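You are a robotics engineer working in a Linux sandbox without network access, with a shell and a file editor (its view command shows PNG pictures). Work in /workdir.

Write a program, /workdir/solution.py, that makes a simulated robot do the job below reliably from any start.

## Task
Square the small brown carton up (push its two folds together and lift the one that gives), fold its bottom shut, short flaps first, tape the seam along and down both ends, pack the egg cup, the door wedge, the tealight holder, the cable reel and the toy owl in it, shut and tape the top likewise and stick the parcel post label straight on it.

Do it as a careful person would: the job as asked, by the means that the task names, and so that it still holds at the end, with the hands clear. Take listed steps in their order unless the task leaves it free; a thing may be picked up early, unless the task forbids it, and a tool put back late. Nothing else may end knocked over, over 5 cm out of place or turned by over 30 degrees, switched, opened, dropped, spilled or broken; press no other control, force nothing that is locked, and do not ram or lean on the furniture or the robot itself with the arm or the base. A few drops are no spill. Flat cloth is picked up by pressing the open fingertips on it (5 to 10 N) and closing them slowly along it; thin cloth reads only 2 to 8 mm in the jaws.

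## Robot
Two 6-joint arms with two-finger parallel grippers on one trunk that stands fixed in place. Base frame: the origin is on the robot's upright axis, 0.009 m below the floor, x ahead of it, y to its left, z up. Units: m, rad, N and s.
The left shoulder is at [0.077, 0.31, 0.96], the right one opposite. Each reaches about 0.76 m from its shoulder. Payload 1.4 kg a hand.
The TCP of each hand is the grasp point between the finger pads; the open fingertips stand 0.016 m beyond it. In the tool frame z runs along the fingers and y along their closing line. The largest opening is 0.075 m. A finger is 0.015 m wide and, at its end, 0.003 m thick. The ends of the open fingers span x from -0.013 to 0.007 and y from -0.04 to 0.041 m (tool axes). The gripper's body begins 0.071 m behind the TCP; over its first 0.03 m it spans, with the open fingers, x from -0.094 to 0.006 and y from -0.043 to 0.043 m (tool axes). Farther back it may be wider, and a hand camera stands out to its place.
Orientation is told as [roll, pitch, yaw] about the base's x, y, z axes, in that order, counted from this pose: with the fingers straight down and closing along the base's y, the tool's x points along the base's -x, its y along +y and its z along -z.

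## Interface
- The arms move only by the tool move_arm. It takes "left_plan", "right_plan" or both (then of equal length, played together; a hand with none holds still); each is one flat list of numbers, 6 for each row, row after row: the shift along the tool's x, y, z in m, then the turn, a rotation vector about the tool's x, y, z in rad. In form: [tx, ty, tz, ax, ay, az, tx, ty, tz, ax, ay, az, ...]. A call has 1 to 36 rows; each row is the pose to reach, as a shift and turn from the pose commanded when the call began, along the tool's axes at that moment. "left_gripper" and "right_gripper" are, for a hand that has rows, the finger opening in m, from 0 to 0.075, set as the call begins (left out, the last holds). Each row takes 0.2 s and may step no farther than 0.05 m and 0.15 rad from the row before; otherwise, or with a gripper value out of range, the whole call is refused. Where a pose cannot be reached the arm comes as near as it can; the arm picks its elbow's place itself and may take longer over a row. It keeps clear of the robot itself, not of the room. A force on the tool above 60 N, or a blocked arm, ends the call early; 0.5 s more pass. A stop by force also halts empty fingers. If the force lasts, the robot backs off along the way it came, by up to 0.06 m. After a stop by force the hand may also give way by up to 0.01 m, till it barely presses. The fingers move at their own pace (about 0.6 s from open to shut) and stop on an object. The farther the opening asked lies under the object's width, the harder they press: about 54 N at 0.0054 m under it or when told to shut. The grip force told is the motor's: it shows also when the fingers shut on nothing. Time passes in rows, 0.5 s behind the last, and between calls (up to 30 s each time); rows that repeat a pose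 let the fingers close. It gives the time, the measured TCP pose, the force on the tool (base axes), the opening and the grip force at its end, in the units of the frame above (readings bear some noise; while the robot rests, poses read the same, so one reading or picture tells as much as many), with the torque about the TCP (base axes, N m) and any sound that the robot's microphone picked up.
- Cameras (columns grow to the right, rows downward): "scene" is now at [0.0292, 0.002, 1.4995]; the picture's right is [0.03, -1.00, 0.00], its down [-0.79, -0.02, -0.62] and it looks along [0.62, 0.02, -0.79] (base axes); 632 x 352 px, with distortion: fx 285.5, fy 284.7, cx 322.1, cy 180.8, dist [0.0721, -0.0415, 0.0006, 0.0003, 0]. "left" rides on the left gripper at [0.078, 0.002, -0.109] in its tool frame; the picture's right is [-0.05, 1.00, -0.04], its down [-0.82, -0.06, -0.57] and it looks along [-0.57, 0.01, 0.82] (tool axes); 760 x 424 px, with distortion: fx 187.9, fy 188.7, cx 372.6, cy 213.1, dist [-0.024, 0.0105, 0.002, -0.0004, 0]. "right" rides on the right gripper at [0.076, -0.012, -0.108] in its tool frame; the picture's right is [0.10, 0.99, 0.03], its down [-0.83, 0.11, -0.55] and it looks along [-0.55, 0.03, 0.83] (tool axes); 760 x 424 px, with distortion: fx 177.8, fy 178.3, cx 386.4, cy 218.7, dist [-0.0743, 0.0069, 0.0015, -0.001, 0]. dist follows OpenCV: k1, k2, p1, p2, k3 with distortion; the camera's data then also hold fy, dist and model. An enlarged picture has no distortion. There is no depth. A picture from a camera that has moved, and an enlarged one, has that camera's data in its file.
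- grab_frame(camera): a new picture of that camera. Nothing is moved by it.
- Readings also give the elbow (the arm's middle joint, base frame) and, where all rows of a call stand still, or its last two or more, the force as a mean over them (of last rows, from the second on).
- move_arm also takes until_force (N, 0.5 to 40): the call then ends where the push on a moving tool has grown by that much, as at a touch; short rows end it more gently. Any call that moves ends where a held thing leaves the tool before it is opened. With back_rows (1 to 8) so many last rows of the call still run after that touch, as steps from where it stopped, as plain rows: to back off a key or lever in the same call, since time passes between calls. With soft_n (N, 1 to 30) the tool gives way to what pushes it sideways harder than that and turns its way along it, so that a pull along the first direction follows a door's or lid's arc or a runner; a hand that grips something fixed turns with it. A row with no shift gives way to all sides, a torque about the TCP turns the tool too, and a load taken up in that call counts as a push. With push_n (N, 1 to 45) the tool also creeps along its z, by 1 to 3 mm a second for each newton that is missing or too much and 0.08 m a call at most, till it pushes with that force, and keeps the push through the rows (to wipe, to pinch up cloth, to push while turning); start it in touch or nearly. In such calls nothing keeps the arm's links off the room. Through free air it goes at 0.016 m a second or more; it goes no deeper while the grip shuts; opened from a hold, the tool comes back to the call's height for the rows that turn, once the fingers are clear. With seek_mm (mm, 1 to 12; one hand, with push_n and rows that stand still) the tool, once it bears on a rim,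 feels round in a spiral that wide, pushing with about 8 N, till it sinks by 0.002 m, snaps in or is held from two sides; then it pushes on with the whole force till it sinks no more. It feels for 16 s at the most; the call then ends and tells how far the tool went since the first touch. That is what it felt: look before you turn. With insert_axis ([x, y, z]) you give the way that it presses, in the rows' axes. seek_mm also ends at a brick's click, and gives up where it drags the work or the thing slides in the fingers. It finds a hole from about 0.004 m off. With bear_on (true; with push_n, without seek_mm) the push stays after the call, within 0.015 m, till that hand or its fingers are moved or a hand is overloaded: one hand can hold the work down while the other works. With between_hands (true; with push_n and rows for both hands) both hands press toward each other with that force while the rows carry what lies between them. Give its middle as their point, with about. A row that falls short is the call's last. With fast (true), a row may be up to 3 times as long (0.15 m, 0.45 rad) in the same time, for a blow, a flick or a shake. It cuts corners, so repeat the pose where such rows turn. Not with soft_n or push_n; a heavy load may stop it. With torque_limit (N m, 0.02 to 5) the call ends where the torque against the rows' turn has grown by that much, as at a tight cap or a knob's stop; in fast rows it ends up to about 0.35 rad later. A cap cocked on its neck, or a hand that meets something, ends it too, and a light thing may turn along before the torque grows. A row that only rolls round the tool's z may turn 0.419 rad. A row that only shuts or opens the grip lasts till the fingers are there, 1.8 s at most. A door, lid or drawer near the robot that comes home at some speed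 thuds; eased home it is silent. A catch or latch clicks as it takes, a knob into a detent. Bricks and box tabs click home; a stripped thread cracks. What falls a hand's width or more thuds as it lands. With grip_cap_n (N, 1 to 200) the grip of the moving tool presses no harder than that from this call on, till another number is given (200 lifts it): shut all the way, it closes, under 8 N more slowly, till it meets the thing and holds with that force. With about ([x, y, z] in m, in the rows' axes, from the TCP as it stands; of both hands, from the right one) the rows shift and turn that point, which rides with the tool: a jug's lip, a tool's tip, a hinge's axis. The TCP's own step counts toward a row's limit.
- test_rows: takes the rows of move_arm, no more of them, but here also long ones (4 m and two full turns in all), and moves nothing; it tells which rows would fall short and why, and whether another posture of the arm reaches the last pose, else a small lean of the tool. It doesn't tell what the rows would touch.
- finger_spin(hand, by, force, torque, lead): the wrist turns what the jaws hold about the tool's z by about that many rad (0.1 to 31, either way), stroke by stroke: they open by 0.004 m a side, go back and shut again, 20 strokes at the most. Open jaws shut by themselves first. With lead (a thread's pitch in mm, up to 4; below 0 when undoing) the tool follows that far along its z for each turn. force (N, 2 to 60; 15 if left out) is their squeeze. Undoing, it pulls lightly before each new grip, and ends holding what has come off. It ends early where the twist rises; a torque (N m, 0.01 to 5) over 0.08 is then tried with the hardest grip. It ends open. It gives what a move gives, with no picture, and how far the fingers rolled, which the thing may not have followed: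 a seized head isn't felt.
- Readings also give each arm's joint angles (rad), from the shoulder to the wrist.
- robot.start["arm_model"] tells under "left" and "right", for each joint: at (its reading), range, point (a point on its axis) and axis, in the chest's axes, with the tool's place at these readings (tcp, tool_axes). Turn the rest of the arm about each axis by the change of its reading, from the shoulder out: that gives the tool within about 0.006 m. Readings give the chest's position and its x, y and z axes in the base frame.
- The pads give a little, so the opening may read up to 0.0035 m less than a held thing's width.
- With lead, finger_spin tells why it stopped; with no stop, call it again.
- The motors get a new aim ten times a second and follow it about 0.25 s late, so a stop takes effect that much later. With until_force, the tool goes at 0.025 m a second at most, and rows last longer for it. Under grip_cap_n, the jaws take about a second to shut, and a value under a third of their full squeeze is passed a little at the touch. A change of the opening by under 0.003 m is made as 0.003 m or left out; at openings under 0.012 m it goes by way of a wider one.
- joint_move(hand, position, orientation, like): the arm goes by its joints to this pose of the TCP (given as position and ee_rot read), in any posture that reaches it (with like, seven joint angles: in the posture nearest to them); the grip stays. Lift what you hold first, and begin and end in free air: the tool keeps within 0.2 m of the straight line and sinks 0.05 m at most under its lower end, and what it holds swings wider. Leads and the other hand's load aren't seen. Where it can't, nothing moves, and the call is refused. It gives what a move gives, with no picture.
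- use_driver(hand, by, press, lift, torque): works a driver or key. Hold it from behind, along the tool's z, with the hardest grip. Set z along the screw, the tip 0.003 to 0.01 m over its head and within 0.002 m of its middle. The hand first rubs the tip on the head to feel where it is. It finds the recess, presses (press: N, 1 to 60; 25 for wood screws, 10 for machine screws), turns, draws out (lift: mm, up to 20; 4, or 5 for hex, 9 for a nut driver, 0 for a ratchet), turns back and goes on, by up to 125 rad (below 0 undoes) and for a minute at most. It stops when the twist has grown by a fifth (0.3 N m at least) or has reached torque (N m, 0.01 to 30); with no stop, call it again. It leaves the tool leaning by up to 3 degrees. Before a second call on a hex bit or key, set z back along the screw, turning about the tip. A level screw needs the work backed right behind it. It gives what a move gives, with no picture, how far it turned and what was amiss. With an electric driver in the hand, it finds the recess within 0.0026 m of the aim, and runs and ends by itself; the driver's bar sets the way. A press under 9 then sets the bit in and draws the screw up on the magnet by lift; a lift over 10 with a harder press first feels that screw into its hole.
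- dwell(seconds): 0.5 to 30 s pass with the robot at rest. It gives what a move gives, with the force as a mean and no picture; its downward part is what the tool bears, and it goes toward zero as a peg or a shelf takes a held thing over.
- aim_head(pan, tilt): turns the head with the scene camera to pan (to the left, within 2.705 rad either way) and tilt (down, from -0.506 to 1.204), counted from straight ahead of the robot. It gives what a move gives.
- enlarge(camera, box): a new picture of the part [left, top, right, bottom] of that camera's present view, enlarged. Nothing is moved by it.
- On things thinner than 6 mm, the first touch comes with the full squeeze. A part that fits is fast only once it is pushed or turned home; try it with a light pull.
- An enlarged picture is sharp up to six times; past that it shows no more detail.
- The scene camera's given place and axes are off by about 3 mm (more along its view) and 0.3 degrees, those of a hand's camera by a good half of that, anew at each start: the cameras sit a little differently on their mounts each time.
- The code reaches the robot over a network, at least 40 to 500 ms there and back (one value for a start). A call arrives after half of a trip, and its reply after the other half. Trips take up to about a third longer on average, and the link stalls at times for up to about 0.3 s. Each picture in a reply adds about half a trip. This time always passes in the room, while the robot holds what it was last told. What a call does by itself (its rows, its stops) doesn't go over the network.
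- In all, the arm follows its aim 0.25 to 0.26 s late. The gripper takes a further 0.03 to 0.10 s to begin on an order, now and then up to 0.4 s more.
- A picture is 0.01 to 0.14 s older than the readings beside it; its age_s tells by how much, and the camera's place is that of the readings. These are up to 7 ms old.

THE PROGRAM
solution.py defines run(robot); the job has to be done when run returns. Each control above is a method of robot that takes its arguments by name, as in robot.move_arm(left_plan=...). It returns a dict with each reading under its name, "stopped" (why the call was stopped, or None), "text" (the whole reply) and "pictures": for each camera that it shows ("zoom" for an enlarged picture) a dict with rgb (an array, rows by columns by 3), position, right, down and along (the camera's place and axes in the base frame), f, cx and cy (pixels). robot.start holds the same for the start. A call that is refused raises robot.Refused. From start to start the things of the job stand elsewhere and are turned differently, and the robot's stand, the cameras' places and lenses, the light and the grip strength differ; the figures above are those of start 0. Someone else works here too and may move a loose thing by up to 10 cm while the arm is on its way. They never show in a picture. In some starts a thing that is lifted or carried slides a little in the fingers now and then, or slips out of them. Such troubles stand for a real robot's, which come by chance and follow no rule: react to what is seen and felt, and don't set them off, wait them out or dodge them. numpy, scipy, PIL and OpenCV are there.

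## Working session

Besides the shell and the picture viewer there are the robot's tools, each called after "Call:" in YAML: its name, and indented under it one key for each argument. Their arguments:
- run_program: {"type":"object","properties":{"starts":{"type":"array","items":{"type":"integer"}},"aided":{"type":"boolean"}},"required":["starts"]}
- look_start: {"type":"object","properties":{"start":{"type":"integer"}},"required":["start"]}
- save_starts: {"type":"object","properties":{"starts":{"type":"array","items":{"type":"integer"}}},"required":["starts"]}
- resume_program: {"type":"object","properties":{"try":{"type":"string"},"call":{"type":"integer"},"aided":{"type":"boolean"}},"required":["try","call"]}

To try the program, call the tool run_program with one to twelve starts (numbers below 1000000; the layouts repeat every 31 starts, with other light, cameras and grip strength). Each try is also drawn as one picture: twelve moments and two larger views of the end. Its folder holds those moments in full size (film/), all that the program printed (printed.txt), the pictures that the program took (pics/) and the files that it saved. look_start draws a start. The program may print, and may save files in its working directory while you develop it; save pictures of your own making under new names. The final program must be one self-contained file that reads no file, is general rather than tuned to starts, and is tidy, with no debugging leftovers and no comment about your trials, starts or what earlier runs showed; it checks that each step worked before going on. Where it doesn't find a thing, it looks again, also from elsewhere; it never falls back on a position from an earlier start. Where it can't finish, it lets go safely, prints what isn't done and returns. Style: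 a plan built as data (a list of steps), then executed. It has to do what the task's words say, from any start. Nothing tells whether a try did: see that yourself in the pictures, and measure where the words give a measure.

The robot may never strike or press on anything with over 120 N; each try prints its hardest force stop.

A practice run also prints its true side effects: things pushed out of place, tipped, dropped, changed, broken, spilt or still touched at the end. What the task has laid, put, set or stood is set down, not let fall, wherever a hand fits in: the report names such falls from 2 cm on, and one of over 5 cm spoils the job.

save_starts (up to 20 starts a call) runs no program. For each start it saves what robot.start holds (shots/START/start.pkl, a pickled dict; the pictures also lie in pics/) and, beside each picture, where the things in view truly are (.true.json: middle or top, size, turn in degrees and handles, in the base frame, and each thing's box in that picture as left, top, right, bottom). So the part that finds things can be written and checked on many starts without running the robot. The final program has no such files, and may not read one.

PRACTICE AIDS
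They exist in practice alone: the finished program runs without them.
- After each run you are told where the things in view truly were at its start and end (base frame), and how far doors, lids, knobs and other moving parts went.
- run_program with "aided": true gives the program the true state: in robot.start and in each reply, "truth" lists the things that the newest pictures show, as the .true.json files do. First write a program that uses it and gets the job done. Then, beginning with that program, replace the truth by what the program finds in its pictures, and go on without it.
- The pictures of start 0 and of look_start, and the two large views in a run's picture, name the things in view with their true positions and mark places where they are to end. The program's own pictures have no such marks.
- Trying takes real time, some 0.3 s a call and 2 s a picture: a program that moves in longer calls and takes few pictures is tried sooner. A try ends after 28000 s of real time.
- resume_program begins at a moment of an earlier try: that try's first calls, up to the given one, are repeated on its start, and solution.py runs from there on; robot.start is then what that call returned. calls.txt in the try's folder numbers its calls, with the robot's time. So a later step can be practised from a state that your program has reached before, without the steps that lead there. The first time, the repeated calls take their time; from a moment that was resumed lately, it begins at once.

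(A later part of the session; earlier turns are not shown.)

```bash
cd /workdir && cat src/fold.py src/handle.py src/touch.py
```

```text
from square import *  # LOCAL

# ---------------------------------------------------------------- folding the flaps


def part_way(way, place):
    k = min(int(place), len(way) - 2)
    return way[k].toward(way[k + 1], place - k)


def bend(bench, ways, leaders):
    """Plays the touches only as fast as the leading fingertips get on, keeping those on their arcs."""
    rig, last = bench.rig, len(ways['left']) - 1
    places = np.linspace(0, last, 10 * last + 1)
    arcs = {h: np.array([part_way(ways[h], place).at(TIP) for place in places]) for h in leaders}
    done, gain, offsets = 0.0, 1.0, {h: np.zeros(3) for h in ways}
    for _ in range(3 * last):
        goal, reached = min(done + 1.1, last), []
        rig.move({h: Aim(part_way(way, goal).moved(offsets[h]), np.clip(gain * part_way(way, min(done + 0.8, last)).force, -24, 24))
                  for h, way in ways.items()}, step=0.01, turn=0.09, rest=1)
        for h in leaders:
            misses = arcs[h] - rig.pose(h).at(TIP)
            k = norm(misses).argmin()
            offsets[h] = np.clip(offsets[h] + 0.8 * misses[k], -0.02, 0.02)
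            reached.append(places[k])
            state(bench, '%.1f %.1f gain %.2f %s' % (goal, places[k], gain, np.round(misses[k] * 1000)))  # DEV
        if goal == last and min(reached) > last - 0.35:
            return
        if min(reached) < goal - 0.3:
            gain = min(1.5, 1.1 * gain)
        done = min(reached)
    raise Failed('a flap does not give')


def lift_off(bench):
    """Takes both hands up and away from the carton and looks at it."""
    rig = bench.rig
    rig.move({h: [eased(rig.aim[h]), rig.aim[h].moved(0.07 * UP)] for h in HANDS}, step=0.015)
    rig.park()
    return bench.find_carton()


def folding(carton, side, force, along=0.0):
    """Touches that fold a flap level (the far one by its edge), those that back the opposite wall, and the scenes."""
    outward, pushes, backs, scenes = -carton.wall(side).R[:, 1], [], [], []
    for angle, share in zip(np.linspace(carton.flaps[1, side] / DEG, 90, 7), (0.15, 0.8, 1, 1, 1, 1, 1.3)):
        bent, slope = carton.folded({side: angle}), (max(angle, 42) if side == FAR else angle) * DEG
        point = bent.on_flap(side, 0, Carton.FLAP, along)[0] + 0.013 * leaning(outward, slope)
        pushes.append(Touch(point, share * force * leaning(outward, slope - 90 * DEG), side == FAR and angle < 50))
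        backs.append(Touch(*carton.on_wall(side ^ 1, 0.3 + share * force * math.cos(slope), 0.035, -along / 3)))
        scenes.append(bent.panels())
    return pushes, backs, scenes


def crease_short_flap(bench, side):
    rig, carton, hand = bench.rig, bench.carton, HANDS[side]
    pushes, backs, scenes = folding(carton, side, 4.0)
    ways = steer(rig, {hand: pushes, OTHER[hand]: backs}, scenes)
    take_hold(bench, ways)
    bench.expect(carton.folded({side: 47}), carton)
    bend(bench, ways, [hand])
    rig.move({h: [eased(way[-1]), eased(way[-1], 0.07 if h == hand else 0.025)] for h, way in ways.items()}, step=0.015)
    bench.find_carton()


def fold_short_flaps(bench, peak, seconds):
    """Card springs back, so both short flaps are bent well past level, to this peak, and held there."""
    rig = bench.rig
    set_carton(bench, bench.spot)
    for side in (LEFT_END, RIGHT_END):
        if bench.carton.flaps[1, side] < 30 * DEG:
            crease_short_flap(bench, side)
    carton = bench.carton

    def bent(angle):
        return carton.folded({LEFT_END: angle, RIGHT_END: angle})

    cartons = [bent(angle) for angle in np.linspace(min(carton.flaps[1, :2].min() / DEG, 60), peak, 7)]
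    ways = steer(rig, {hand: [Touch(*c.on_flap(side, min(4, 1 + 1.5 * k))) for k, c in enumerate(cartons)]
                       for side, hand in enumerate(HANDS)}, [c.panels() for c in cartons])
    take_hold(bench, ways)
    bench.expect(bent(90), carton)
    bend(bench, ways, HANDS)
    rig.wait(seconds)
    state(bench, 'held')  # DEV
    rig.move({h: [eased(aim, 0.004) for aim in ways[h][:1:-1]] for h in HANDS}, step=0.012)
    require(lift_off(bench).flaps[1, :2].min() > 70 * DEG, 'the short flaps have sprung back')


def fold_long_flaps(bench, peak, seconds):
    """The right hand draws the far flap in and pins it while the left one folds the near flap."""
    if bench.attempt and bench.carton.flaps[1, NEAR] < 20 * DEG:
        fold_short_flaps(bench, peak + 4 * bench.attempt, seconds)
    set_carton(bench, bench.spot, ACROSS, 0.035)
    rig, carton = bench.rig, bench.carton
    drawn, backed, before = folding(carton, FAR, 6.3, -0.03)
    pushed, backs, after = folding(carton.folded({FAR: 90}), NEAR, 5.5, -0.01)
    pinned = [Touch(drawn[-1].point, 0.5 * back.force - 22 * UP) for back in backs]
    left, right = steer(rig, {'left': backed + pushed, 'right': drawn + pinned}, before + after).values()
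    take_hold(bench, {'left': left, 'right': right})
    bench.expect(carton.folded({FAR: 52}), carton.folded({FAR: 25}), carton)
    bend(bench, {'left': left[:7], 'right': right[:7]}, ['right'])
    rig.move({'left': [eased(left[6], 0.025), eased(left[7], 0.025)], 'right': right[7]}, step=0.012)
    rig.true_up('left')
    bench.expect(carton.folded({FAR: 52, NEAR: 52}), carton.folded({FAR: 52, NEAR: 25}), *bench.shapes)
    bend(bench, {'left': left[7:], 'right': right[7:]}, ['left'])
    rig.wait(30)
    require(lift_off(bench).flaps[1, 2:].min() > 40 * DEG, 'the long flaps have sprung back')
from bench import *  # LOCAL

# ---------------------------------------------------------------- moving the carton

ACROSS = -90 * DEG
PINCHES = [(slant, side) for slant in range(-50, 51, 10) for side in (1, -1) if slant * side <= 20]


def bring(rig, goals, openings=None):
    """Takes the hands to these poses, one after the other; a hand that is in the way makes room and comes second."""
    def go(hand):
        rig.travel(hand, goals[hand], openings[hand] if openings else 0.0)

    first, *second = goals
    q = rig.arm[first].inverse([goals[first]])[0]
    if second and rig.room(first, q)[0] < min(0.03, rig.room(first, q, None, ['arm'])[0]):
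        rig.park(*second)
    go(first)
    for hand in second:
        try:
            go(hand)
        except Failed:
            rig.park(first)
            go(hand)
            go(first)


def take_hold(bench, ways):
    """Comes to the first touch of each hand."""
    bring(bench.rig, {h: eased(way[0], 0.022) for h, way in ways.items()})
    bench.confirm_carton()
    bench.rig.move({h: [eased(way[0]), way[0]] for h, way in ways.items()}, step=0.012, turn=0.09, rest=1)


def let_off(rig, ways, gap=0.025):
    rig.move({h: [eased(way[-1]), eased(way[-1], gap)] for h, way in ways.items()}, step=0.012)


def shove(bench, spot, turn):
    """Slides and turns the standing carton on the table, between a fingertip on each of two walls."""
    rig, carton = bench.rig, bench.carton
    shift = np.r_[spot[:2] - carton.pose.p[:2], 0]
    shares = np.linspace(0, 1, 2 + int(max(abs(turn) / (18 * DEG), norm(shift) / 0.06)))
    cartons = [carton.at(carton.pose.turned(UP, s * turn).moved(s * shift)) for s in shares]
    halfway = carton.at(carton.pose.turned(UP, turn / 2))
    left = min(range(4), key=lambda side: halfway.on_wall(side, 1)[1][1])
    touches = {h: [Touch(*c.on_wall(side, 5, 0.025)) for c in cartons] for h, side in zip(HANDS, (left, left ^ 1))}
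    ways = steer(rig, touches, [c.panels() for c in cartons])
    take_hold(bench, ways)
    bench.expect(cartons[-1])
    rig.move(ways, step=0.012, turn=0.09, rest=2)
    let_off(rig, ways)
    bench.find_carton()


def lead_by_flap(bench, options, poses, result):
    """One hand leads the carton by a flap. Of poses(*option), the first leads to the pinch and the last two away from it."""
    rig = bench.rig
    picks = {h: choose(rig, h, options, poses, 0.04, None, ('carton', 'arm')) for h in HANDS}
    hand = min(picks, key=lambda h: picks[h][1])
    way = poses(*picks[hand][0])
    log('lead', hand, '%.2f' % picks[hand][1])  # DEV
    rig.park(OTHER[hand])
    rig.travel(hand, way[0], 0.05)
    bench.confirm_carton()
    bench.expect(result, bench.carton)
    rig.move({hand: way[1]}, step=0.015, rest=1)
    rig.grip(hand, 0, 6, grip_cap_n=25)
    try:
        rig.move({hand: way[2:-2]}, step=0.012, turn=0.08, rest=2)
        state(bench, rig.width(hand))  # DEV
    finally:
        rig.grip(hand, 0.05)
    rig.move({hand: way[-2]}, step=0.008, rest=2)
    rig.move({hand: way[-1]}, step=0.015)
    rig.park()
    bench.find_carton()


def draw(bench, spot, turn):
    """Slides and turns the carton by a flap; as long as both its ends are open, a squeeze would flatten it again."""
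    carton = bench.carton
    goal = carton.at(carton.pose.turned(UP, turn).moved(np.r_[spot[:2] - carton.pose.p[:2], 0]))

    def poses(flap, slant, side):
        along = carton.wall(flap).R[:, 0]
        start = Pose(carton.on_flap(flap, 0)[0], axes(leaning(along, slant * DEG), side * along))
        end = goal.pose * carton.pose.inv() * start
        return [start.moved(0.055 * UP), start, end, end, end.moved(0.055 * UP)]

    lead_by_flap(bench, {(flap, slant, side): abs(slant) / 100 + 5 * abs(carton.flaps[1, flap])
                         for flap in range(4) for slant, side in PINCHES}, poses, goal)


def set_carton(bench, spot, yaw=ACROSS, slack=0.02):
    """Brings the carton to this spot and turn by the shorter way."""
    for _ in range(5):
        pose = bench.carton.pose
        turn = wrap(yaw - bearing(pose.R[:, 0]), math.pi)
        if norm(spot[:2] - pose.p[:2]) < slack and abs(turn) < 5.5 * slack:
            return
        (shove if bench.carton.flaps.max() > 70 * DEG else draw)(bench, spot, turn)
        slack *= 1.2
    raise Failed('the carton does not stay where it is put')


def half_turn(bench):
    """Turns the carton till its taped end, passing on the robot's side, is on the left."""
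    bench.find_carton()
    for _ in range(5):
        lid = bench.carton.lid()
        taped = max((1, -1), key=lambda end: taped_share(bench.view, bench.level, lid.at(np.outer((.05, .065, .08, .095), end * AHEAD)), lid.R[:, 1]))
        to_go = (bearing(taped * lid.R[:, 0]) / DEG - 30) % 360 - 60
        if to_go < 60:
            return set_carton(bench, bench.spot)
        shove(bench, bench.spot, ((135 if to_go > 150 else 45) - to_go) * DEG)
        bench.rig.park()
        bench.find_carton()
    raise Failed('the carton does not turn')


def lay_over(bench, spot):
    """Lifts the standing carton by a fingertip on each end wall, near the robot's side, so that its weight lays it over."""
    rig, carton = bench.rig, bench.carton
    axis, pivot = heading(bearing(carton.pose.R[:, 0])), vec(0, -0.052, -0.003)
    poses = []
    for share, angle, rise in ((0, 0, 0), (0.2, 12, 0.035), (0.5, 45, 0.07), (0.8, 80, 0.08), (0.9, 90, 0.04), (1, 90, 0.004)):
        turned = carton.pose.turned(axis, -angle * DEG, carton.pose.at(pivot))
        poses.append(turned.moved(np.r_[share * (spot[:2] - carton.pose.at(pivot)[:2]), rise]))
    touches = {hand: [Touch(pose.at(pivot - side * (Carton.LENGTH / 2 + Carton.BOARD) * AHEAD), 8.5 * side * axis)
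                      for pose in poses] for hand, side in zip(HANDS, (1, -1))}
    ways = steer(rig, touches, [carton.at(pose).panels() for pose in poses])
    take_hold(bench, ways)
    bench.expect(carton.at(poses[-1]).resting(bench.level), carton)
    for k in range(1, len(poses)):
        rig.move({h: ways[h][k] for h in HANDS}, step=0.008, turn=0.08, rest=1)
        state(bench, (k, [np.round((rig.pose(h).p - rig.aim[h].p) * 1000) for h in HANDS]))  # DEV
    let_off(rig, ways)
    bench.find_carton()


def stand_up(bench, spot):
    """Pinches the lying carton's upper flap on the robot's side and raises that end till the carton stands."""
    carton = bench.carton
    axis = heading(bearing(carton.pose.R[:, 0]))
    ahead = np.cross(UP, axis)
    pinch = carton.pose.local(carton.pose.p - 0.108 * ahead + (Carton.WIDTH + Carton.BOARD) / 2 * UP)
    shift = np.r_[vec(max(spot[0] - 0.02, 0.385), spot[1]) - carton.pose.p[:2], 0]

    def raised(angle, lift=0.0):
        pose = carton.pose.turned(axis, -angle * DEG).moved(min(1, angle / 55) * shift - 0.06 * math.sin(2 * angle * DEG) * ahead)
        return carton.at(pose).resting(bench.level + lift)

    stages = {angle: raised(angle, 0.012 * (0 < angle < 90)).pose for angle in (0, 12, 25, 45, 60, 65, 70, 80, 90)}

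    def poses(first, last, slant, side):
        def pinching(angle, pitch):
            along = rot(axis, -pitch * DEG) @ ahead
            return Pose(stages[angle].at(pinch), axes(math.cos(slant * DEG) * along + math.sin(slant * DEG) * axis, side * axis))

        start, end = pinching(0, first), pinching(90, last).moved(0.02 * ahead)
        return [start.moved(-0.047 * ahead + first * 5e-4 * (ahead + UP)), start, pinching(first, first), pinching(45, 45), pinching(last, last),
                pinching(last, last).moved(-0.012 * UP), end, end.moved(0.05 * UP)]

    lead_by_flap(bench, {(first, last, slant, side): (first + 90 - last) / 100 + abs(slant) / 200
                         for first in (0, 12, 25) for last in (60, 65, 70, 80) for slant, side in PINCHES}, poses, raised(90))
    require(abs(bench.carton.pose.R[2, 2]) > 0.9, 'the carton does not stand')


def stand_bottom_up(bench):
    if abs(bench.carton.pose.R[2, 2]) < 0.9:
        stand_up(bench, bench.spot)


def turn_over(bench):
    if bench.carton.pose.R[2, 2] > 0.9 and bench.carton.flaps[1, FAR] > 45 * DEG:
        set_carton(bench, bench.spot, ACROSS, 0.03)
        lay_over(bench, vec(max(0.44, bench.spot[0]), bench.spot[1] - 0.06))
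    if abs(bench.carton.pose.R[2, 2]) < 0.9:
        stand_up(bench, bench.packing_spot)
    if bench.carton.flaps[1, FAR] > 45 * DEG:
        raise Failed('the carton has not turned over')
from find import *  # LOCAL

# ---------------------------------------------------------------- choosing how to hold the hands

TIP = vec(0, 0, 0.011)
TIP_RADIUS = 0.006
UNREACHED = 1000.0


def all_turns(spacing=14 * DEG):
    """Tool axes, evenly spread, with the fingers anywhere from straight down to level."""
    turns = []
    for tilt in np.arange(0.5, 7) * spacing:
        for yaw in np.linspace(-math.pi, math.pi, round(2 * math.pi * math.sin(tilt) / spacing), endpoint=False):
            z = leaning(heading(yaw), tilt)
            turns += [axes(z, rot(z, roll) @ -heading(yaw)) for roll in np.arange(16) * math.pi / 8]
    return np.array(turns)


TURNS = all_turns()


def shortfall(value, wanted):
    return np.maximum(1 - value / wanted, 0) ** 2


def strain(rig, hand, p, R, opening=0.0, boxes=(), ignore=()):
    """The postures for these poses, and how awkward each is: near the arm's limits, these boxes or anything else.

    The fingertips may touch the boxes. The rig's whim makes a repeated attempt choose differently."""
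    q, slack = rig.arm[hand].solve(p, R)
    cost, kept = np.full(len(q), UNREACHED), slack > 0.02
    if kept.any():
        cost[kept] = 1.5 * shortfall(slack[kept], 0.3) + 2 * shortfall(rig.room(hand, q[kept], opening, ignore), 0.02)
    if kept.any() and boxes:
        middles, radii = rig.balls(hand, q[kept], opening)
        gaps = np.min([box.distance(middles) for box in boxes], 0) - radii
        cost[kept] += shortfall(gaps[:, np.r_[2:9, 11:18]].min(1), 0.008) + 2 * shortfall(gaps[:, 18:].min(1), 0.02)
    return q, cost + rig.whim * rig.random.random(len(q))


def rate(rig, hand, options, poses, opening=0.0, scenes=None, ignore=()):
    """The options' own costs, with how ill poses(*option) suit the arm added to them."""
    costs = []
    for k, column in enumerate(zip(*(poses(*option) for option in options))):
        p, R = np.array([pose.p for pose in column]), np.array([pose.R for pose in column])
        costs.append(strain(rig, hand, p, R, opening, scenes[k] if scenes else (), ignore)[1])
    rig.costs = np.array(costs)  # DEV
    return np.max(costs, 0) + 0.3 * np.mean(costs, 0) + list(options.values())


def choose(rig, hand, options, *rating):
    """The best rated of the options, and its cost."""
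    total = rate(rig, hand, options, *rating)
    log_choice(hand, list(options)[total.argmin()], total.min(), rig.costs[:, total.argmin()])  # DEV
    return list(options)[total.argmin()], total.min()


class Touch:
    """The shut fingers push on a point: with their tips, or with a flank just behind the tips if it is on an edge."""
    FLANKS = unit([[-.72, .1, -.69], [-.72, -.1, -.69], [0, .2, -1], [0, -.2, -1]])

    def __init__(self, point, force, on_edge=False):
        self.point, self.force, self.on_edge = point, force, on_edge

    def choices(self, rig, hand, boxes, ignore, keep=400):
        """The best poses for it, with their postures, balls and costs."""
        p = self.point - TIP_RADIUS * unit(self.force) - TURNS @ TIP
        q, cost = strain(rig, hand, p, TURNS, 0.0, boxes, ignore)
        push = unit(self.force) @ TURNS
        cost += 5 * (push @ self.FLANKS.T).max(1) ** 2 + 0.3 * (1 + TURNS[:, 2, 2]) if self.on_edge else 0.3 * (1 - push[:, 2])
        best = np.argsort(cost)[:keep]
        if cost[best[0]] >= UNREACHED:
            raise Failed('the %s arm cannot reach there' % hand)
        middles, radii = rig.balls(hand, q[best], 0.0)
        return dict(p=p[best], R=TURNS[best], q=q[best], cost=cost[best], middles=middles, radii=radii)


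def cheapest(rig, choices, others):
    """The cheapest smooth way through the stages' choices that stays off the other arm's balls."""
    total, steps = 0, []
    for k, choice in enumerate(choices):
        if k:
            sums = total + 2 * (((choice['q'][:, None] - choices[k - 1]['q']) * [1, .5, .5, 1, 1, .6]) ** 2).sum(-1)
            steps.append(sums.argmin(1))
            total = sums.min(1)
        total = total + choice['cost']
        if others:
            total = total + 3 * shortfall(rig.apart((choice['middles'], choice['radii']), others[k]), 0.055)
    picks = [int(total.argmin())]
    for step in steps[::-1]:
        picks.insert(0, step[picks[0]])
    return total.min(), picks


def steer(rig, touches, scenes, ignore=()):
    """An aim for each touch of one hand or both; scenes holds the boxes that are about at each."""
    ignore = ('carton', *ignore) + (('arm',) if len(touches) == 2 else ())
    choices = {h: [t.choices(rig, h, boxes, ignore) for t, boxes in zip(touches[h], scenes)] for h in touches}
    results = []
    for order in itertools.permutations(touches):
        picks, costs, others = {}, {}, None
        for h in order * len(order):
            costs[h], picks[h] = cheapest(rig, choices[h], others)
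            others = [(c['middles'][i], c['radii']) for c, i in zip(choices[h], picks[h])]
        results.append((sum(costs.values()), picks))
    picks = min(results, key=lambda r: r[0])[1]
    log('steer %.1f' % min(r[0] for r in results), *[h[0] + ' ' + ','.join('%.0f' % (10 * c['cost'][i]) for c, i in zip(choices[h], picks[h])) for h in touches])  # DEV
    return {h: [Aim(Pose(c['p'][i], c['R'][i]), t.force) for t, c, i in zip(touches[h], choices[h], picks[h])]
            for h in touches}


def eased(aim, gap=0.0):
    """An aim without its force, drawn back by this gap."""
    return aim.moved(-gap * unit(aim.force))


def fingertips(point, z, x):
    """The pose with the ends of the fingers at this point."""
    return Pose(point, axes(z, x)).back(0.016)


def viewing_postures(rig, hand, points, side=UP, boxes=()):
    """Postures, best first, in which the hand's camera sees these points from near by and from about this side."""
    arm, view, middle = rig.arm[hand], rig.camera[hand], points.mean(0)
    postures = rig.random.uniform([-1.3, -.5, .8, -1.3, -1.3, -1.8], [1.3, 1.1, 2.6, 1.3, 1.3, 1.8], (60000, 6))
    p, R = arm.chain(postures)[:2]
    away = p + R @ view.mount.p - middle
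    postures = postures[(norm(away) < 0.5) & (unit(away) @ side > 0.55 + 0.3 * bool(boxes)) & ((unit(away) * R[..., 2]).sum(1) < -0.4)][:1500]
    rated = []
    for q in postures[rig.room(hand, postures) > 0.05] if len(postures) else ():
        view.pose, view.arms = arm.forward(q) * view.mount, rig.balls(hand, q)
        seen = view.shows(points, 15) & ~hidden(view, points) & (ray_depths(view.pose.p, points - view.pose.p, boxes) > 0.97)
        rated.append((seen.mean() - norm(view.pose.p - middle), q))
    if len(rated) < 6:
        raise Failed('the %s hand finds no place to look from' % hand)
    log('viewing', hand, len(rated), '%.2f' % max(r[0] for r in rated))  # DEV
    return np.array([q for _, q in sorted(rated, key=lambda r: -r[0])])
```

```bash
cd /workdir && sed -n 1,125p src/find.py
```

```text
from see import *  # LOCAL

# ---------------------------------------------------------------- finding things in pictures

# A colour: its hue, how far from that it may be (degrees), and its least saturation.
CARD, YELLOW, GREEN = (38, 27, 0.16), (48, 17, 0.52), (132, 25, 0.25)
BLUE, PURPLE, PINK, ANY_COLOUR = (215, 24, 0.3), (278, 28, 0.2), (337, 27, 0.12), (0, 181, 0.2)


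def shades(view, level):
    """Hue, saturation and brightness, with the table taken for grey."""
    if not hasattr(view, 'shades'):
        rgb, grey = cv2.GaussianBlur(view.rgb.astype(np.float32), (0, 0), 0.7), table_colour(view, level)
        view.shades = cv2.cvtColor(np.minimum(rgb / grey, 255 / grey.max()).astype(np.float32), cv2.COLOR_RGB2HSV)
    return view.shades


def coloured(view, level, colour):
    hue, saturation, brightness = np.moveaxis(shades(view, level), -1, 0)
    return (np.abs(wrap(hue - colour[0], 360)) < colour[1]) & (saturation > colour[2]) & (saturation * brightness > 0.18)


def white(view, level):
    _, saturation, brightness = np.moveaxis(shades(view, level), -1, 0)
    return (saturation < 0.15) & (brightness > min(1.6, 0.35 + 0.65 * np.percentile(brightness, 99.5)))


def opened(mask, size, operation=cv2.MORPH_OPEN):
    disc = cv2.getStructuringElement(cv2.MORPH_ELLIPSE, (int(size) | 1,) * 2)
    return cv2.morphologyEx(mask.astype(np.uint8), operation, disc)


def bridged(mask, size):
    return opened(mask, size, cv2.MORPH_CLOSE)


def millimetre(view, level):
    """About how many pixels a millimetre on the table takes up."""
    return view.K[0, 0] / (view.pose.p[2] - level) / 1200


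class Patch:
    """A connected part of a mask: the pixels of its hull, and its place and area if it lies at this height."""

    def __init__(self, view, contour, height):
        self.pixels = cv2.convexHull(contour)[:, 0].astype(float)
        self.points = view.on_level(self.pixels, height)
        middle, self.size, angle = cv2.minAreaRect(self.points[:, :2].astype(np.float32))
        self.pose = Pose([*middle, height], rot(UP, (angle + 90 * (self.size[1] > self.size[0])) * DEG))
        self.area = cv2.contourArea(view.on_level(contour[:, 0], height)[:, :2].astype(np.float32))


def patches(view, mask, height, least, most=1.0):
    contours = cv2.findContours(mask.astype(np.uint8), cv2.RETR_EXTERNAL, cv2.CHAIN_APPROX_SIMPLE)[0]
    found = [Patch(view, c, height) for c in contours if cv2.contourArea(c) > 25 and (view.rays(c[:, 0])[:, 2] < -0.1).all()]
    return [patch for patch in found if least < patch.area < most]


def fit_hulls(view, seen, model, spreads):
    """Varies model(x), which gives points for each patch, till their hulls match; gives x and the misfit in m."""
    ways = np.array([heading(a)[:2] for a in np.arange(32) * math.pi / 16])
    reaches = [(patch.pixels @ ways.T).max(0) for patch in seen]
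    x = np.zeros(len(spreads))
    for _ in range(2):
        parts = model(x * spreads)
        outermost = np.vstack([part[(view.project(part) @ ways.T).argmax(0)] for part in parts])
        visible = view.shows(outermost) & ~hidden(view, outermost)
        scale = np.mean(view.pose.local(outermost)[:, 2]) / view.K[0, 0]

        def misses(x):
            gaps = np.concatenate([(view.project(part) @ ways.T).max(0) - r for part, r in zip(model(x * spreads), reaches)])
            return scale * np.where(visible, gaps, np.minimum(gaps, 0))

        x = least_squares(lambda x: np.r_[misses(x) / 0.0015, x], x, loss='soft_l1').x
    return x * spreads, np.abs(misses(x)).mean() + 0.01 * (visible.mean() < 0.4)


def ring(radius, z, count=24):
    return np.array([radius * heading(a) + z * UP for a in np.arange(count) * 2 * math.pi / count])


def level_pose(x, y, z, yaw):
    return Pose([x, y, z], rot(UP, yaw))


def trace(view, image, points):
    """A picture's values at these points, and zero where it doesn't show them."""
    return sample(image, view.project(points)) * view.shows(points)


def see_table(view, level):
    """The table's near right corner, with x across the table; its wooden edging is warmer than its top."""
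    warm = cv2.GaussianBlur(shades(view, level)[..., 1] * coloured(view, level, (34, 35, 0)), (0, 0), 0.7)

    def edging(points, inward):
        return np.clip(trace(view, warm, points - 0.004 * inward) - trace(view, warm, points + 0.012 * inward), -0.05, 0.1).mean(-1) \
            - np.minimum(trace(view, warm, points + 0.03 * inward), 0.1).mean(-1) / 2

    fronts = [level_pose(x, -0.2, level, yaw) for x in np.arange(0.12, 0.5, 0.003) for yaw in np.arange(-25, 25, 0.4) * DEG]
    places, turns = np.array([f.p for f in fronts])[:, None], np.array([f.R for f in fronts])[:, None]
    front = fronts[edging(places + turns[..., 1] * np.linspace(-0.5, 0.7, 80)[:, None], turns[..., 0]).argmax()]
    rights = np.arange(-0.9, -0.4, 0.002)
    scores = edging(front.at([[(x, y, 0) for x in np.linspace(0.02, 0.7, 60)] for y in rights]), front.R[:, 1])
    return front * Pose(rights[scores.argmax()] * LEFT)


def silhouette(view, boxes, shrink):
    mask = np.zeros((view.h // shrink, view.w // shrink), np.float32)
    for box in boxes:
        corners = (16 * ((view.project(box.corners()) + 0.5) / shrink - 0.5)).astype(np.int32)
        cv2.fillConvexPoly(mask, cv2.convexHull(corners), 1.0, shift=4)
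    return mask


def card_votes(view, level, others, shrink):
    """A small picture: 1 on cardboard, -1 on the table and 0 where the arms, these boxes or bright things are."""
    size = (view.w // shrink, view.h // shrink)
    votes = np.where(coloured(view, level, CARD), 1, (coloured(view, level, ANY_COLOUR) | white(view, level)) - 1)
    votes = cv2.resize(votes[:size[1] * shrink].astype(np.float32), size, interpolation=cv2.INTER_AREA)
    pixels = (np.indices(size).T.reshape(-1, 2) + 0.5) * shrink
    return votes * ~hidden(view, view.on_level(pixels, level)).reshape(votes.shape) * (1 - silhouette(view, others, shrink))


def search_carton(view, level, votes, shrink, carton, turns):
    """Slides the carton's silhouette over the picture at each turn; gives the carton that covers most cardboard."""
```

```bash
cd /workdir && cat src/square.py src/main.py; cat src/dev.py
```

```text
from handle import *  # LOCAL

# ---------------------------------------------------------------- squaring the carton up
# Poses here are told from the lying carton's left fold on the table, with x toward the right fold; angles are in degrees.

FORK = 0.05


def left_fold(bench):
    carton = bench.carton
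    return level_pose(*carton.wall(FAR).p[:2], bench.level, bearing(carton.pose.R[:, 0])) * Pose(-Carton.LENGTH / 2 * AHEAD)


def right_fold(angle):
    return Carton.LENGTH * AHEAD + Carton.WIDTH * leaning(AHEAD, (90 + angle) * DEG)


def lying(fold, angle):
    return Carton(flat_carton(*fold.at(right_fold(angle) / 2), bearing(fold.R[:, 0])).pose, angle * DEG).resting(fold.p[2])


def anvil(slant, tilt):
    """The left fingertips, on the table against the left fold."""
    way = heading(slant * DEG)
    return fingertips(vec(-0.003 - 0.007 * abs(way[1]), 0, 0.002), leaning(way, tilt * DEG), np.cross(way, UP))


def lifter(slant, tilt, angle=2):
    """The right fingertips against the right fold."""
    way = -heading(-slant * DEG)
    return fingertips(right_fold(angle) + (0.003 + 0.005 * abs(way[1]) + angle * 3e-5) * AHEAD, leaning(way, (tilt + angle / 10) * DEG), np.cross(UP, way))


def fork(slant, angle):
    """The open right fingers astride the raised fold."""
    inward, half = leaning(-AHEAD, (90 - angle / 2) * DEG), angle / 2 * DEG
    point = right_fold(angle) + Carton.BOARD * UP + (FORK / 2 * math.cos(half) - Carton.BOARD) / math.sin(half) * inward
    return fingertips(point, inward + math.tan(slant * DEG) * LEFT, -LEFT)


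def squaring_place(bench):
    """Where the left fold should lie for both hands to have room and the carton to be stood up afterwards."""
    now, boxes = left_fold(bench), [box for name in ('feeder', 'tray', 'leaflet') for box in bench.rig.obstacles[name]]
    sheet = [(u, v, 0.01) for u in np.linspace(0, 0.37, 9) for v in np.linspace(-0.127, 0.127, 6)]
    folds = [now] + [level_pose(x, y, bench.level, yaw * DEG) for x in np.arange(0.35, 0.55, 0.015)
                     for y in np.arange(-0.26, 0.07, 0.015) for yaw in (-104, -97, -90, -83, -76)]

    def unfit(fold):
        inset = bench.table.local(fold.at([(0, 0, 0), right_fold(0)]))
        room = min(box.distance(fold.at(sheet)).min() for box in boxes)
        return (8 * shortfall(room, 0.02) + 3 * shortfall(inset[:, 0].min(), 0.1) + 4 * shortfall(inset[1, 1] - 0.25, 0.17)
                + 3 * shortfall(fold.at(0.11, 0, 0)[0] - 0.36, 0.08) + abs(bearing(fold.R[:, 0]) - ACROSS)
                + norm(fold.p - now.p) + 0.25 * (fold is not now))

    costs = vec(*map(unfit, folds))
    for hand, pose, slants in zip(HANDS, (anvil, lifter), ((0, 18), (10, 35))):
        costs += rate(bench.rig, hand, {(fold, slant): slant / 100 for fold in folds for slant in slants},
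                      lambda fold, slant: [fold * pose(slant, 36).moved(x * AHEAD) for x in (-0.015, 0.015)],
                      0, None, ('carton', 'arm', 'table', 'tape gun')).reshape(-1, 2).min(1)
    log('squaring', now, folds[costs.argmin()], '%.2f' % costs.min())  # DEV
    return folds[costs.argmin()]


def touch_folds(bench, fold, poses):
    """Sets the fingertips down beside the folds; at the flat carton, they then slide in along the table."""
    rig, inward = bench.rig, {'left': 0.012 * AHEAD, 'right': -0.012 * AHEAD}
    beside, against = ({h: fold * poses[h].moved(way * inward[h]) for h in HANDS} for way in (-1, 1))
    bring(rig, {h: beside[h].moved(0.04 * UP) for h in HANDS}, {'left': 0.0, 'right': 0.01})
    bench.confirm_carton()
    sliding = {h: [beside[h], Aim(beside[h], -2.2 * UP), Aim(against[h], -2.2 * UP)] for h in HANDS}
    rig.move(sliding if bench.carton.corner < 10 * DEG else beside, step=0.008, rest=1)
    return beside


def slide(bench, goal):
    """Slides the flat carton over the table between the fingertips."""
    rig, fold, poses = bench.rig, left_fold(bench), {}
    for hand, pose in zip(HANDS, (anvil, lifter)):
        options = {(slant, tilt): abs(slant) / 100 + abs(tilt - 30) / 100 for slant in range(-30, 91, 10) for tilt in range(10, 46, 5)}
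        poses[hand] = pose(*choose(rig, hand, options, lambda *o: [end * pose(*o).moved(x * AHEAD) for end in (fold, goal) for x in (-0.012, 0.012)],
                                   0.01, None, ('carton', 'arm', 'table'))[0])
    beside, carried = touch_folds(bench, fold, poses), goal * fold.inv()
    bench.expect(lying(goal, 2))
    rig.move({h: Aim(carried * rig.aim[h], -2.2 * UP) for h in HANDS}, step=0.008, turn=0.04, rest=2)
    rig.move({h: [carried * beside[h], carried * beside[h].moved(0.05 * UP)] for h in HANDS}, step=0.012)
    rig.park()
    bench.find_carton()


def square_up(bench):
    """Pushes the folds together, lifts the right one, and holds the walls bent past square so that they stay square."""
    rig, goal, ignore = bench.rig, bench.squaring_place, ('carton', 'arm', 'table')
    for slack in (0.012, 0.025):
        fold = left_fold(bench)
        if bench.carton.corner < 10 * DEG and (norm(fold.p - goal.p) > slack or fold.angle_to(goal) > 7 * slack):
            slide(bench, goal)
    fold, corner = left_fold(bench), bench.carton.corner / DEG
    along = fold.R[:, 0]
    left, _ = choose(rig, 'left', {(slant, tilt): slant / 100 + abs(tilt - 40) / 40 for slant in range(0, 41, 5) for tilt in (30, 35, 40, 45, 50)},
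                     lambda *o: [fold * anvil(*o).moved(-0.012 * AHEAD), fold * anvil(*o)], 0, [lying(fold, 92).panels(), ()], ignore)
    right, _ = choose(rig, 'right', {(slant, 35): abs(slant) / 100 for slant in range(-30, 61, 10)},
                      lambda *o: [fold * lifter(*o).moved(0.012 * AHEAD)] + [fold * lifter(*o, angle) for angle in (45, 85)], 0.01, None, ignore)
    (slant,), _ = choose(rig, 'right', {(slant,): slant / 50 for slant in range(0, 31, 5)},
                         lambda slant: [fold * fork(slant, angle) for angle in (90, 135)], FORK, None, ignore)
    stop = fold * anvil(*left)

    def play(lefts, rights):
        rig.move({'left': lefts, 'right': rights}, step=0.01, rest=2)
        state(bench, [np.round((rig.pose(h).p - rig.aim[h].p) * 1000) for h in HANDS])  # DEV
        require(max(norm(rig.pose(h).p - rig.aim[h].p) for h in HANDS) < 0.03, 'a fingertip has slipped off its fold')

    def push(*stages):
        play([Aim(stop, 0.8 * force * along - (9 if angle < 60 else 4) * UP) for angle, force in stages],
             [Aim(fold * lifter(*right, angle), -force * along) for angle, force in stages])

    def bearing_down(*stages):
        return [Aim(fold * fork(slant, angle), -across * along - down * UP) for angle, across, down in stages]

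    touch_folds(bench, fold, {'left': anvil(*left), 'right': lifter(*right, corner)})
    bench.expect(lying(fold, 92), bench.carton, lying(fold, 25), lying(fold, 55))
    if corner < 10:
        play(Aim(stop, 6 * along - 9 * UP), Aim(fold * lifter(*right), -7 * along - 3 * UP))
        push((6, 10), (10, 13), (12, 17 + 2 * bench.attempt))
        push((20, 13), (30, 9))
        push((40, 6), (50, 4), (60, 3))
    push(*[(angle, 2.5) for angle in np.linspace(corner if corner >= 10 else 60, 86, 5)])
    rig.grip('right', FORK, 2)
    play([rig.aim['left']] * 2 + [stop.back(0.09), stop.back(0.09).moved(-0.08 * along)],
         bearing_down((90, 2.5, 1), (99, 2, 10), (108, 0, 10), (116, 0, 8)))
    play(rig.aim['left'], bearing_down((123, 0, 7), (130, 0, 6), (137, 0, 6)))
    rig.wait(90)
    state(bench, 'held')  # DEV
    rig.move({'right': bearing_down((125, 0, 4), (112, 0, 2), (100, 0, 0)) + [fold * fork(slant, 95).back(0.06)]}, step=0.01)
    rig.park()
    require(abs(bench.find_carton().corner / DEG - 94) < 8 + 2 * bench.attempt, 'the carton is not square')
from label import *  # LOCAL

# ---------------------------------------------------------------- the plan

ATTEMPTS = 5


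def shutting(end, peak, seconds):
    return [('fold the short %s flaps' % end, fold_short_flaps, peak, seconds),
            ('fold the long %s flaps' % end, fold_long_flaps, peak, seconds),
            ('tape the %s seam from one end' % end, tape_end),
            ('turn the carton end for end', half_turn),
            ('tape the %s seam from the other end' % end, tape_end)]


PLAN = [('find the things', survey),
        ('calibrate the left hand', calibrate, 'left'),
        ('calibrate the right hand', calibrate, 'right'),
        ('lay the tape gun aside', lay_gun_aside),
        ('square the carton up', square_up),
        ('stand the carton bottom up', stand_bottom_up),
        ('lay the tape gun ready', lay_gun_ready),
        *shutting('bottom', 150, 30),
        ('turn the carton over', turn_over),
        *[('pack the ' + name, pack, name) for name in ITEMS],
        *shutting('top', 142, 120),
        ('stick the label on', stick_label),
        ('put the tape gun back', put_gun_back)]


def get_clear(bench):
    """Takes the hands off what they touch, lays what they hold back where it was and parks them."""
    rig = bench.rig
    for hand in reversed(HANDS):
        if bench.has_lost(hand):
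            bench.let_go(hand)
        if rig.room(hand, rig.joints(hand)[None], None, ('arm', 'stand'))[0] < 0.02:
            pose = rig.pose(hand).moved(-0.015 * unit(rig.aim[hand].force))
            rig.move({hand: [rig.pose(hand), pose, pose.back(0.02).moved(0.07 * UP)]}, step=0.012)
    for hand in HANDS:
        if bench.load[hand] not in (None, 'label'):
            lay_down(bench, hand, bench.taken[hand])
    rig.park()


def carry_out(bench, name, step, *arguments):
    """Tries a step till its own checks pass."""
    for bench.attempt in range(ATTEMPTS):
        bench.rig.whim = 0.15 * bench.attempt
        try:
            if bench.attempt:
                get_clear(bench)
                if bench.carton:
                    bench.find_carton()
            begin_step(bench, name)  # DEV
            step(bench, *arguments)
            return True
        except Failed as trouble:
            print('%s: %s' % (name, trouble))
            failed_step(bench, trouble)  # DEV
    return False


def run(robot):
    bench = Bench(Rig(robot))
    bench = dev_begin(bench, PLAN)  # DEV
    for k, step in enumerate(PLAN):
        if not carry_out(bench, *step):
            carry_out(bench, 'let go', get_clear)
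            print('Not done: %s.' % '; '.join(name for name, *_ in PLAN[k:]))
            return
    print('The parcel is packed, taped and labelled.')
# ---- development aids (not part of the final program) ----
import pickle, json, time, glob, os
np.set_printoptions(precision=4, suppress=True, linewidth=170)
Pose.__repr__ = lambda s: '[%.4f %.4f %.4f | %.1f %.1f %.1f]' % (*s.p, *np.degrees(to_rpy(s.R)))
_LOG = open('log.txt', 'w')
_STD = ('clock', 'left_', 'right_', 'chest', 'head pan', 'left joints allow', 'right joints allow')
_call0 = Rig.call
def log(*a):
    print(*a, file=_LOG); _LOG.flush()
def _short(n): return n.replace('small brown carton ', '').replace('small brown ', '')
def _call(self, name, **k):
    if not hasattr(self, 'n'):
        self.n = 0; self.T = {_short(t['name']): dict(t, n=0) for t in self.robot.start.get('truth', [])}
    self.n += 1
    try:
        r = _call0(self, name, **k)
    except Exception as e:
        log('#%d %s REFUSED %s' % (self.n, name, e)); raise
    extra = [l for l in r['text'].split('\n') if not l.startswith(_STD)] if name not in ('enlarge', 'grab_frame') else []
    opts = {a: (round(b, 4) if isinstance(b, float) else b) for a, b in k.items() if not a.endswith('_plan') and a not in ('position', 'orientation', 'like')}
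    s = '#%d %s t=%s %s' % (self.n, name, r.get('clock'), opts or '')
    if name not in ('enlarge', 'grab_frame') and 'left_position' in r:
        for h in HANDS:
            if h + '_plan' in k or k.get('hand') == h or name == 'dwell':
                s += '\n     %s %s F%s w%.4f' % (h[0], self.pose(h), r[h + '_wrist_force'], self.width(h))
    if extra: s += '\n     !! ' + ' | '.join(extra)
    log(s)
    for t in r.get('truth', []): self.T[_short(t['name'])] = dict(t, n=self.n)
    rec = {a: b for a, b in r.items() if a != 'pictures'}
    rec['name'] = name; rec['args'] = k; rec['n'] = self.n
    rec['cams'] = {c: {a: b for a, b in p.items() if a != 'rgb'} for c, p in r.get('pictures', {}).items()}
    rec['offset'] = {h: self.offset[h].copy() for h in HANDS}
    rec['sent'] = {h: (self.sent[h].p, self.sent[h].R) for h in HANDS}
    with open('rec.pkl', 'ab') as f: pickle.dump(rec, f)
    return r
Rig.call = _call
def truth0(robot):
    return {_short(t['name']): dict(t, n=0) for t in robot.start.get('truth', [])}
def zoom_at(g, cam, P, half, v=None):
    v = v or g.look(cam)
    c = v.project(np.asarray(P, float))
    hw = half; hh = half * v.h / v.w
    c = np.clip(c, [hw, hh], [v.w - hw, v.h - hh])
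    return g.look(cam, [c[0] - hw, c[1] - hh, c[0] + hw, c[1] + hh])
def angles(g):
    return ' '.join('%s:%s%s' % (''.join(w[0] for w in n.split()), int(t['now']), '' if t['n'] >= g.n - 3 else '?') for n, t in sorted(g.T.items()) if 'now' in t)
def _plain(o):
    if isinstance(o, dict): return {k: _plain(v) for k, v in o.items() if k != 'pictures'}
    if isinstance(o, (list, tuple)): return type(o)(_plain(v) for v in o)
    if type(o).__name__ in globals() and hasattr(o, '__dict__') and not isinstance(o, type):
        return {'__cls__': type(o).__name__, **{k: _plain(v) for k, v in o.__dict__.items() if k not in ('robot','rgb','shades','warm')}}
    return o
def _live(o):
    if isinstance(o, dict):
        d = {k: _live(v) for k, v in o.items() if k != '__cls__'}
        if '__cls__' not in o: return d
        x = object.__new__(globals()[o['__cls__']]); x.__dict__.update(d); return x
    if isinstance(o, (list, tuple)): return type(o)(_live(v) for v in o)
    return o
def checkpoint(g, state, tag=''):
    """state: anything; g is stored in it or beside it"""
    pickle.dump(_plain(state), open('ck_%d.pkl' % g.n, 'wb')); log('== CHECKPOINT', g.n, tag)
def restore(run, n):
    d = glob.glob('/workdir/runs/%s*' % run if 'start' not in run else '/workdir/runs/' + run)[0]
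    k = max(k for k in (int(f.split('ck_')[1][:-4]) for f in glob.glob(d + '/ck_*')) if k <= n)
    state = _live(pickle.load(open(d + '/ck_%d.pkl' % k, 'rb'))); g = getattr(state, 'rig', state)
    with open(d + '/rec.pkl', 'rb') as f:
        while g.n < n:
            r = pickle.load(f)
            if r['n'] <= k: continue
            g.n = r['n']
            if 'left_position' in r: g.now = r
            for t in r.get('truth', []): g.T[_short(t['name'])] = dict(t, n=g.n)
            for h in HANDS:
                if h + '_plan' in r['args']:
                    w = r['args'][h + '_plan'][-6:]; g.aim[h] = Aim(g.pose(h))
                    g.sent[h] = g.reading(h) if r['stopped'] or 'out of reach' in r['text'] else Pose(*r['sent'][h]) * Pose(w[:3], rotv(w[3:]))
    return state
def state(b,tag=''):
    g=b.rig; c=g.T.get('carton'); log('>>',tag,*[np.round(g.force(h),1) for h in HANDS],*((c['centre'],c['yaw'],c['tilt'],angles(g)) if c else ()))
def compare(b,first=False):
    g=b.rig; t=g.T.get('carton'); c=b.carton
    if not t: return
    if first: g.bias=c.pose.p-(vec(*t['centre'])+0.075*heading(t['yaw']*DEG)+[0,0,.0043]); log('bias',np.round(g.bias*1000,1))
    else: log('  true',np.round((c.pose.p-g.bias-t['centre'])*1000),t['yaw'],t['tilt'],angles(g))
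def true_item(b,name):
    t=b.rig.T.get(name); return t and (np.round(b.carton.pose.local(t['centre']+b.rig.bias),3),t['tilt'])
def begin_step(b,name):
    log('=====',name,'attempt',b.attempt,'call',getattr(b.rig,'n',0),'t',b.rig.now['clock'],'cpu %.0f'%time.process_time())
    if b.attempt==0 and hasattr(b.rig,'n') and name!='let go':
        b.index+=1; pickle.dump(_plain(b),open('ck_%d.pkl'%b.rig.n,'wb'))
    if b.index>=STOP or b.fails>=FAILS: raise SystemExit
def failed_step(b,trouble):
    log('XXXXX',trouble,'call',b.rig.n); b.fails+=1
    if b.carton: b.view_of(b.carton.pose.p,.42); state(b)
_require=require
def require(ok,trouble):
    if not ok and any(s in trouble for s in SOFT): log('SOFT',trouble)
    else: _require(ok,trouble)
def dev_begin(b,plan):
    b.index=b.fails=0
    if RESUME:
        robot=b.rig.robot; b=restore(*RESUME); b.rig.robot=robot; del plan[:b.index]; b.index-=1; b.fails=0; b.rig.__dict__.setdefault('random',np.random.default_rng(0))
    return b
def log_choice(hand,o,cost,costs):
    import sys; f=sys._getframe(2); n=f.f_code.co_name
    if n=='lead_by_flap' and hand=='left': return
    if n!='plan_label' and f.f_back.f_code.co_name not in('pass_over','<dictcomp>'): log('choose',n,hand[0],np.round(o,2).tolist(),'%.2f'%cost,np.round(costs,1) if cost>1 else '')
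```

```bash
cd /workdir && sed -n 125,200p src/find.py; ./zs 056_start3 3 420 117 119
```

```text
    """Slides the carton's silhouette over the picture at each turn; gives the carton that covers most cardboard."""
    found, rim = [], len(votes) // 2
    for turn in turns:
        pose = carton.pose.turned(UP, turn * DEG)
        for _ in range(2):
            scores = cv2.matchTemplate(np.pad(votes, rim, constant_values=-0.2), silhouette(view, carton.at(pose).panels(), shrink), cv2.TM_CCORR)
            _, score, _, shift = cv2.minMaxLoc(scores)
            pose = Pose(view.on_level(view.project(pose.p) + shrink * (vec(*shift) - rim), pose.p[2]), pose.R)
        found.append((score * (1 - abs(turn) / 3000), turn, pose))
    return carton.at(max(found)[2])


def fit_carton(view, level, carton):
    """The carton near this one that fits the picture best, and the share of its silhouette that fits."""
    def model(x):
        pose = Pose(carton.pose.p + vec(*x[:2], 0), rotv(x[2:5]) @ carton.pose.R)
        return Carton(pose, carton.corner + x[5], carton.flaps + x[6:].reshape(2, 4)).resting(level)

    loose = np.r_[1.5, np.abs(carton.flaps.ravel() - 90 * DEG) > 0.1] * (carton.corner > 5 * DEG)
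    x, share = fit_outline([view], level, lambda x: model(x).panels(), np.r_[.02, .02, .01, .01, .15, 0.1 * loose + 0.001],
                           (0.07, 0.04, 0.02, 0.01, 0.005))
    return model(x), share


def see_carton(view, level, others, shapes):
    """The carton in whichever of these shapes fits best; the first is tried where it is before all are sought."""
    votes = card_votes(view, level, others, 4)

    def fitted(shape):
        carton, share = fit_carton(view, level, shape)
        inside = silhouette(view, carton.panels(), 4)
        around = cv2.dilate(inside, np.ones((15, 15))) - inside
        wrong = (inside * (votes < -0.6)).sum() + (around * opened(votes > 0.6, 5)).sum()
        cover = 1 - wrong / max(1, (inside * (votes != 0)).sum())
        log('carton', carton.pose.p, 'yaw %.1f corner %.1f' % (bearing(carton.pose.R[:, 0]) / DEG, carton.corner / DEG), np.round(carton.flaps / DEG).ravel(), 'share %.2f cover %.2f' % (share, cover), 'off', np.round((carton.pose.p - shapes[0].pose.p) * 1000))  # DEV
        return min(share / 0.35, (cover - 0.7) / 0.2), carton

    best = fitted(shapes[0])
    if best[0] < 1.25:
        sought = [fitted(search_carton(view, level, votes, 4, shape, range(-90, 90, 10))) for shape in shapes]
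        best = max([best] + sought, key=lambda fit: fit[0])
    return best[1] if best[0] > 1 else None


def flat_carton(x, y, level, yaw):
    along = heading(yaw)
    return Carton(Pose([x, y, level + 0.0061], np.column_stack([along, -UP, np.cross(UP, along)])))


def see_level(view, carton, level):
    """The table's height, from how large the flat carton looks, and that carton."""
    def model(x):
        place = view.on_level(view.project(carton.pose.p), carton.pose.p[2] + x[2]) + vec(*x[:2], 0)
        return flat_carton(*place[:2], level + x[2], bearing(carton.pose.R[:, 0]) + x[3])

    x, share = fit_outline([view], level, lambda x: model(x).panels(), vec(.02, .02, .03, .1), (0.06, 0.03, 0.012, 0.006, 0.004))
    return (level + x[2], model(x)) if share > 0.6 else None


def turned_part(*rings):
    return np.vstack([ring(*r) for r in rings])


# Each thing's colour and the points of its hull, from the middle of its foot.
ITEMS = {'egg cup': (YELLOW, turned_part((.02, 0), (.023, .042))),
         'door wedge': (BLUE, vec(*[(x, y, z) for x, z in ((-.04, 0), (-.04, .032), (.04, 0), (.04, .003)) for y in (-.017, .017)])),
         'tealight holder': (PINK, turned_part((.024, 0), (.0275, .012), (.0225, .031))),
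         'cable reel': (GREEN, turned_part((.026, 0), (.026, .026))),
         'toy owl': (PURPLE, turned_part((.014, .003), (.02, .014), (.02, .024), (.016, .034), (.008, .041)))}


def see_item(view, level, name, floor):
    """A box round the thing; floor(point) gives the height that it would stand at, or None where it cannot be."""
    colour, hull = ITEMS[name]
    half, fits = np.ptp(hull, axis=0) / 2, []
    long = int(half[0] > 1.5 * half[1])
3
```

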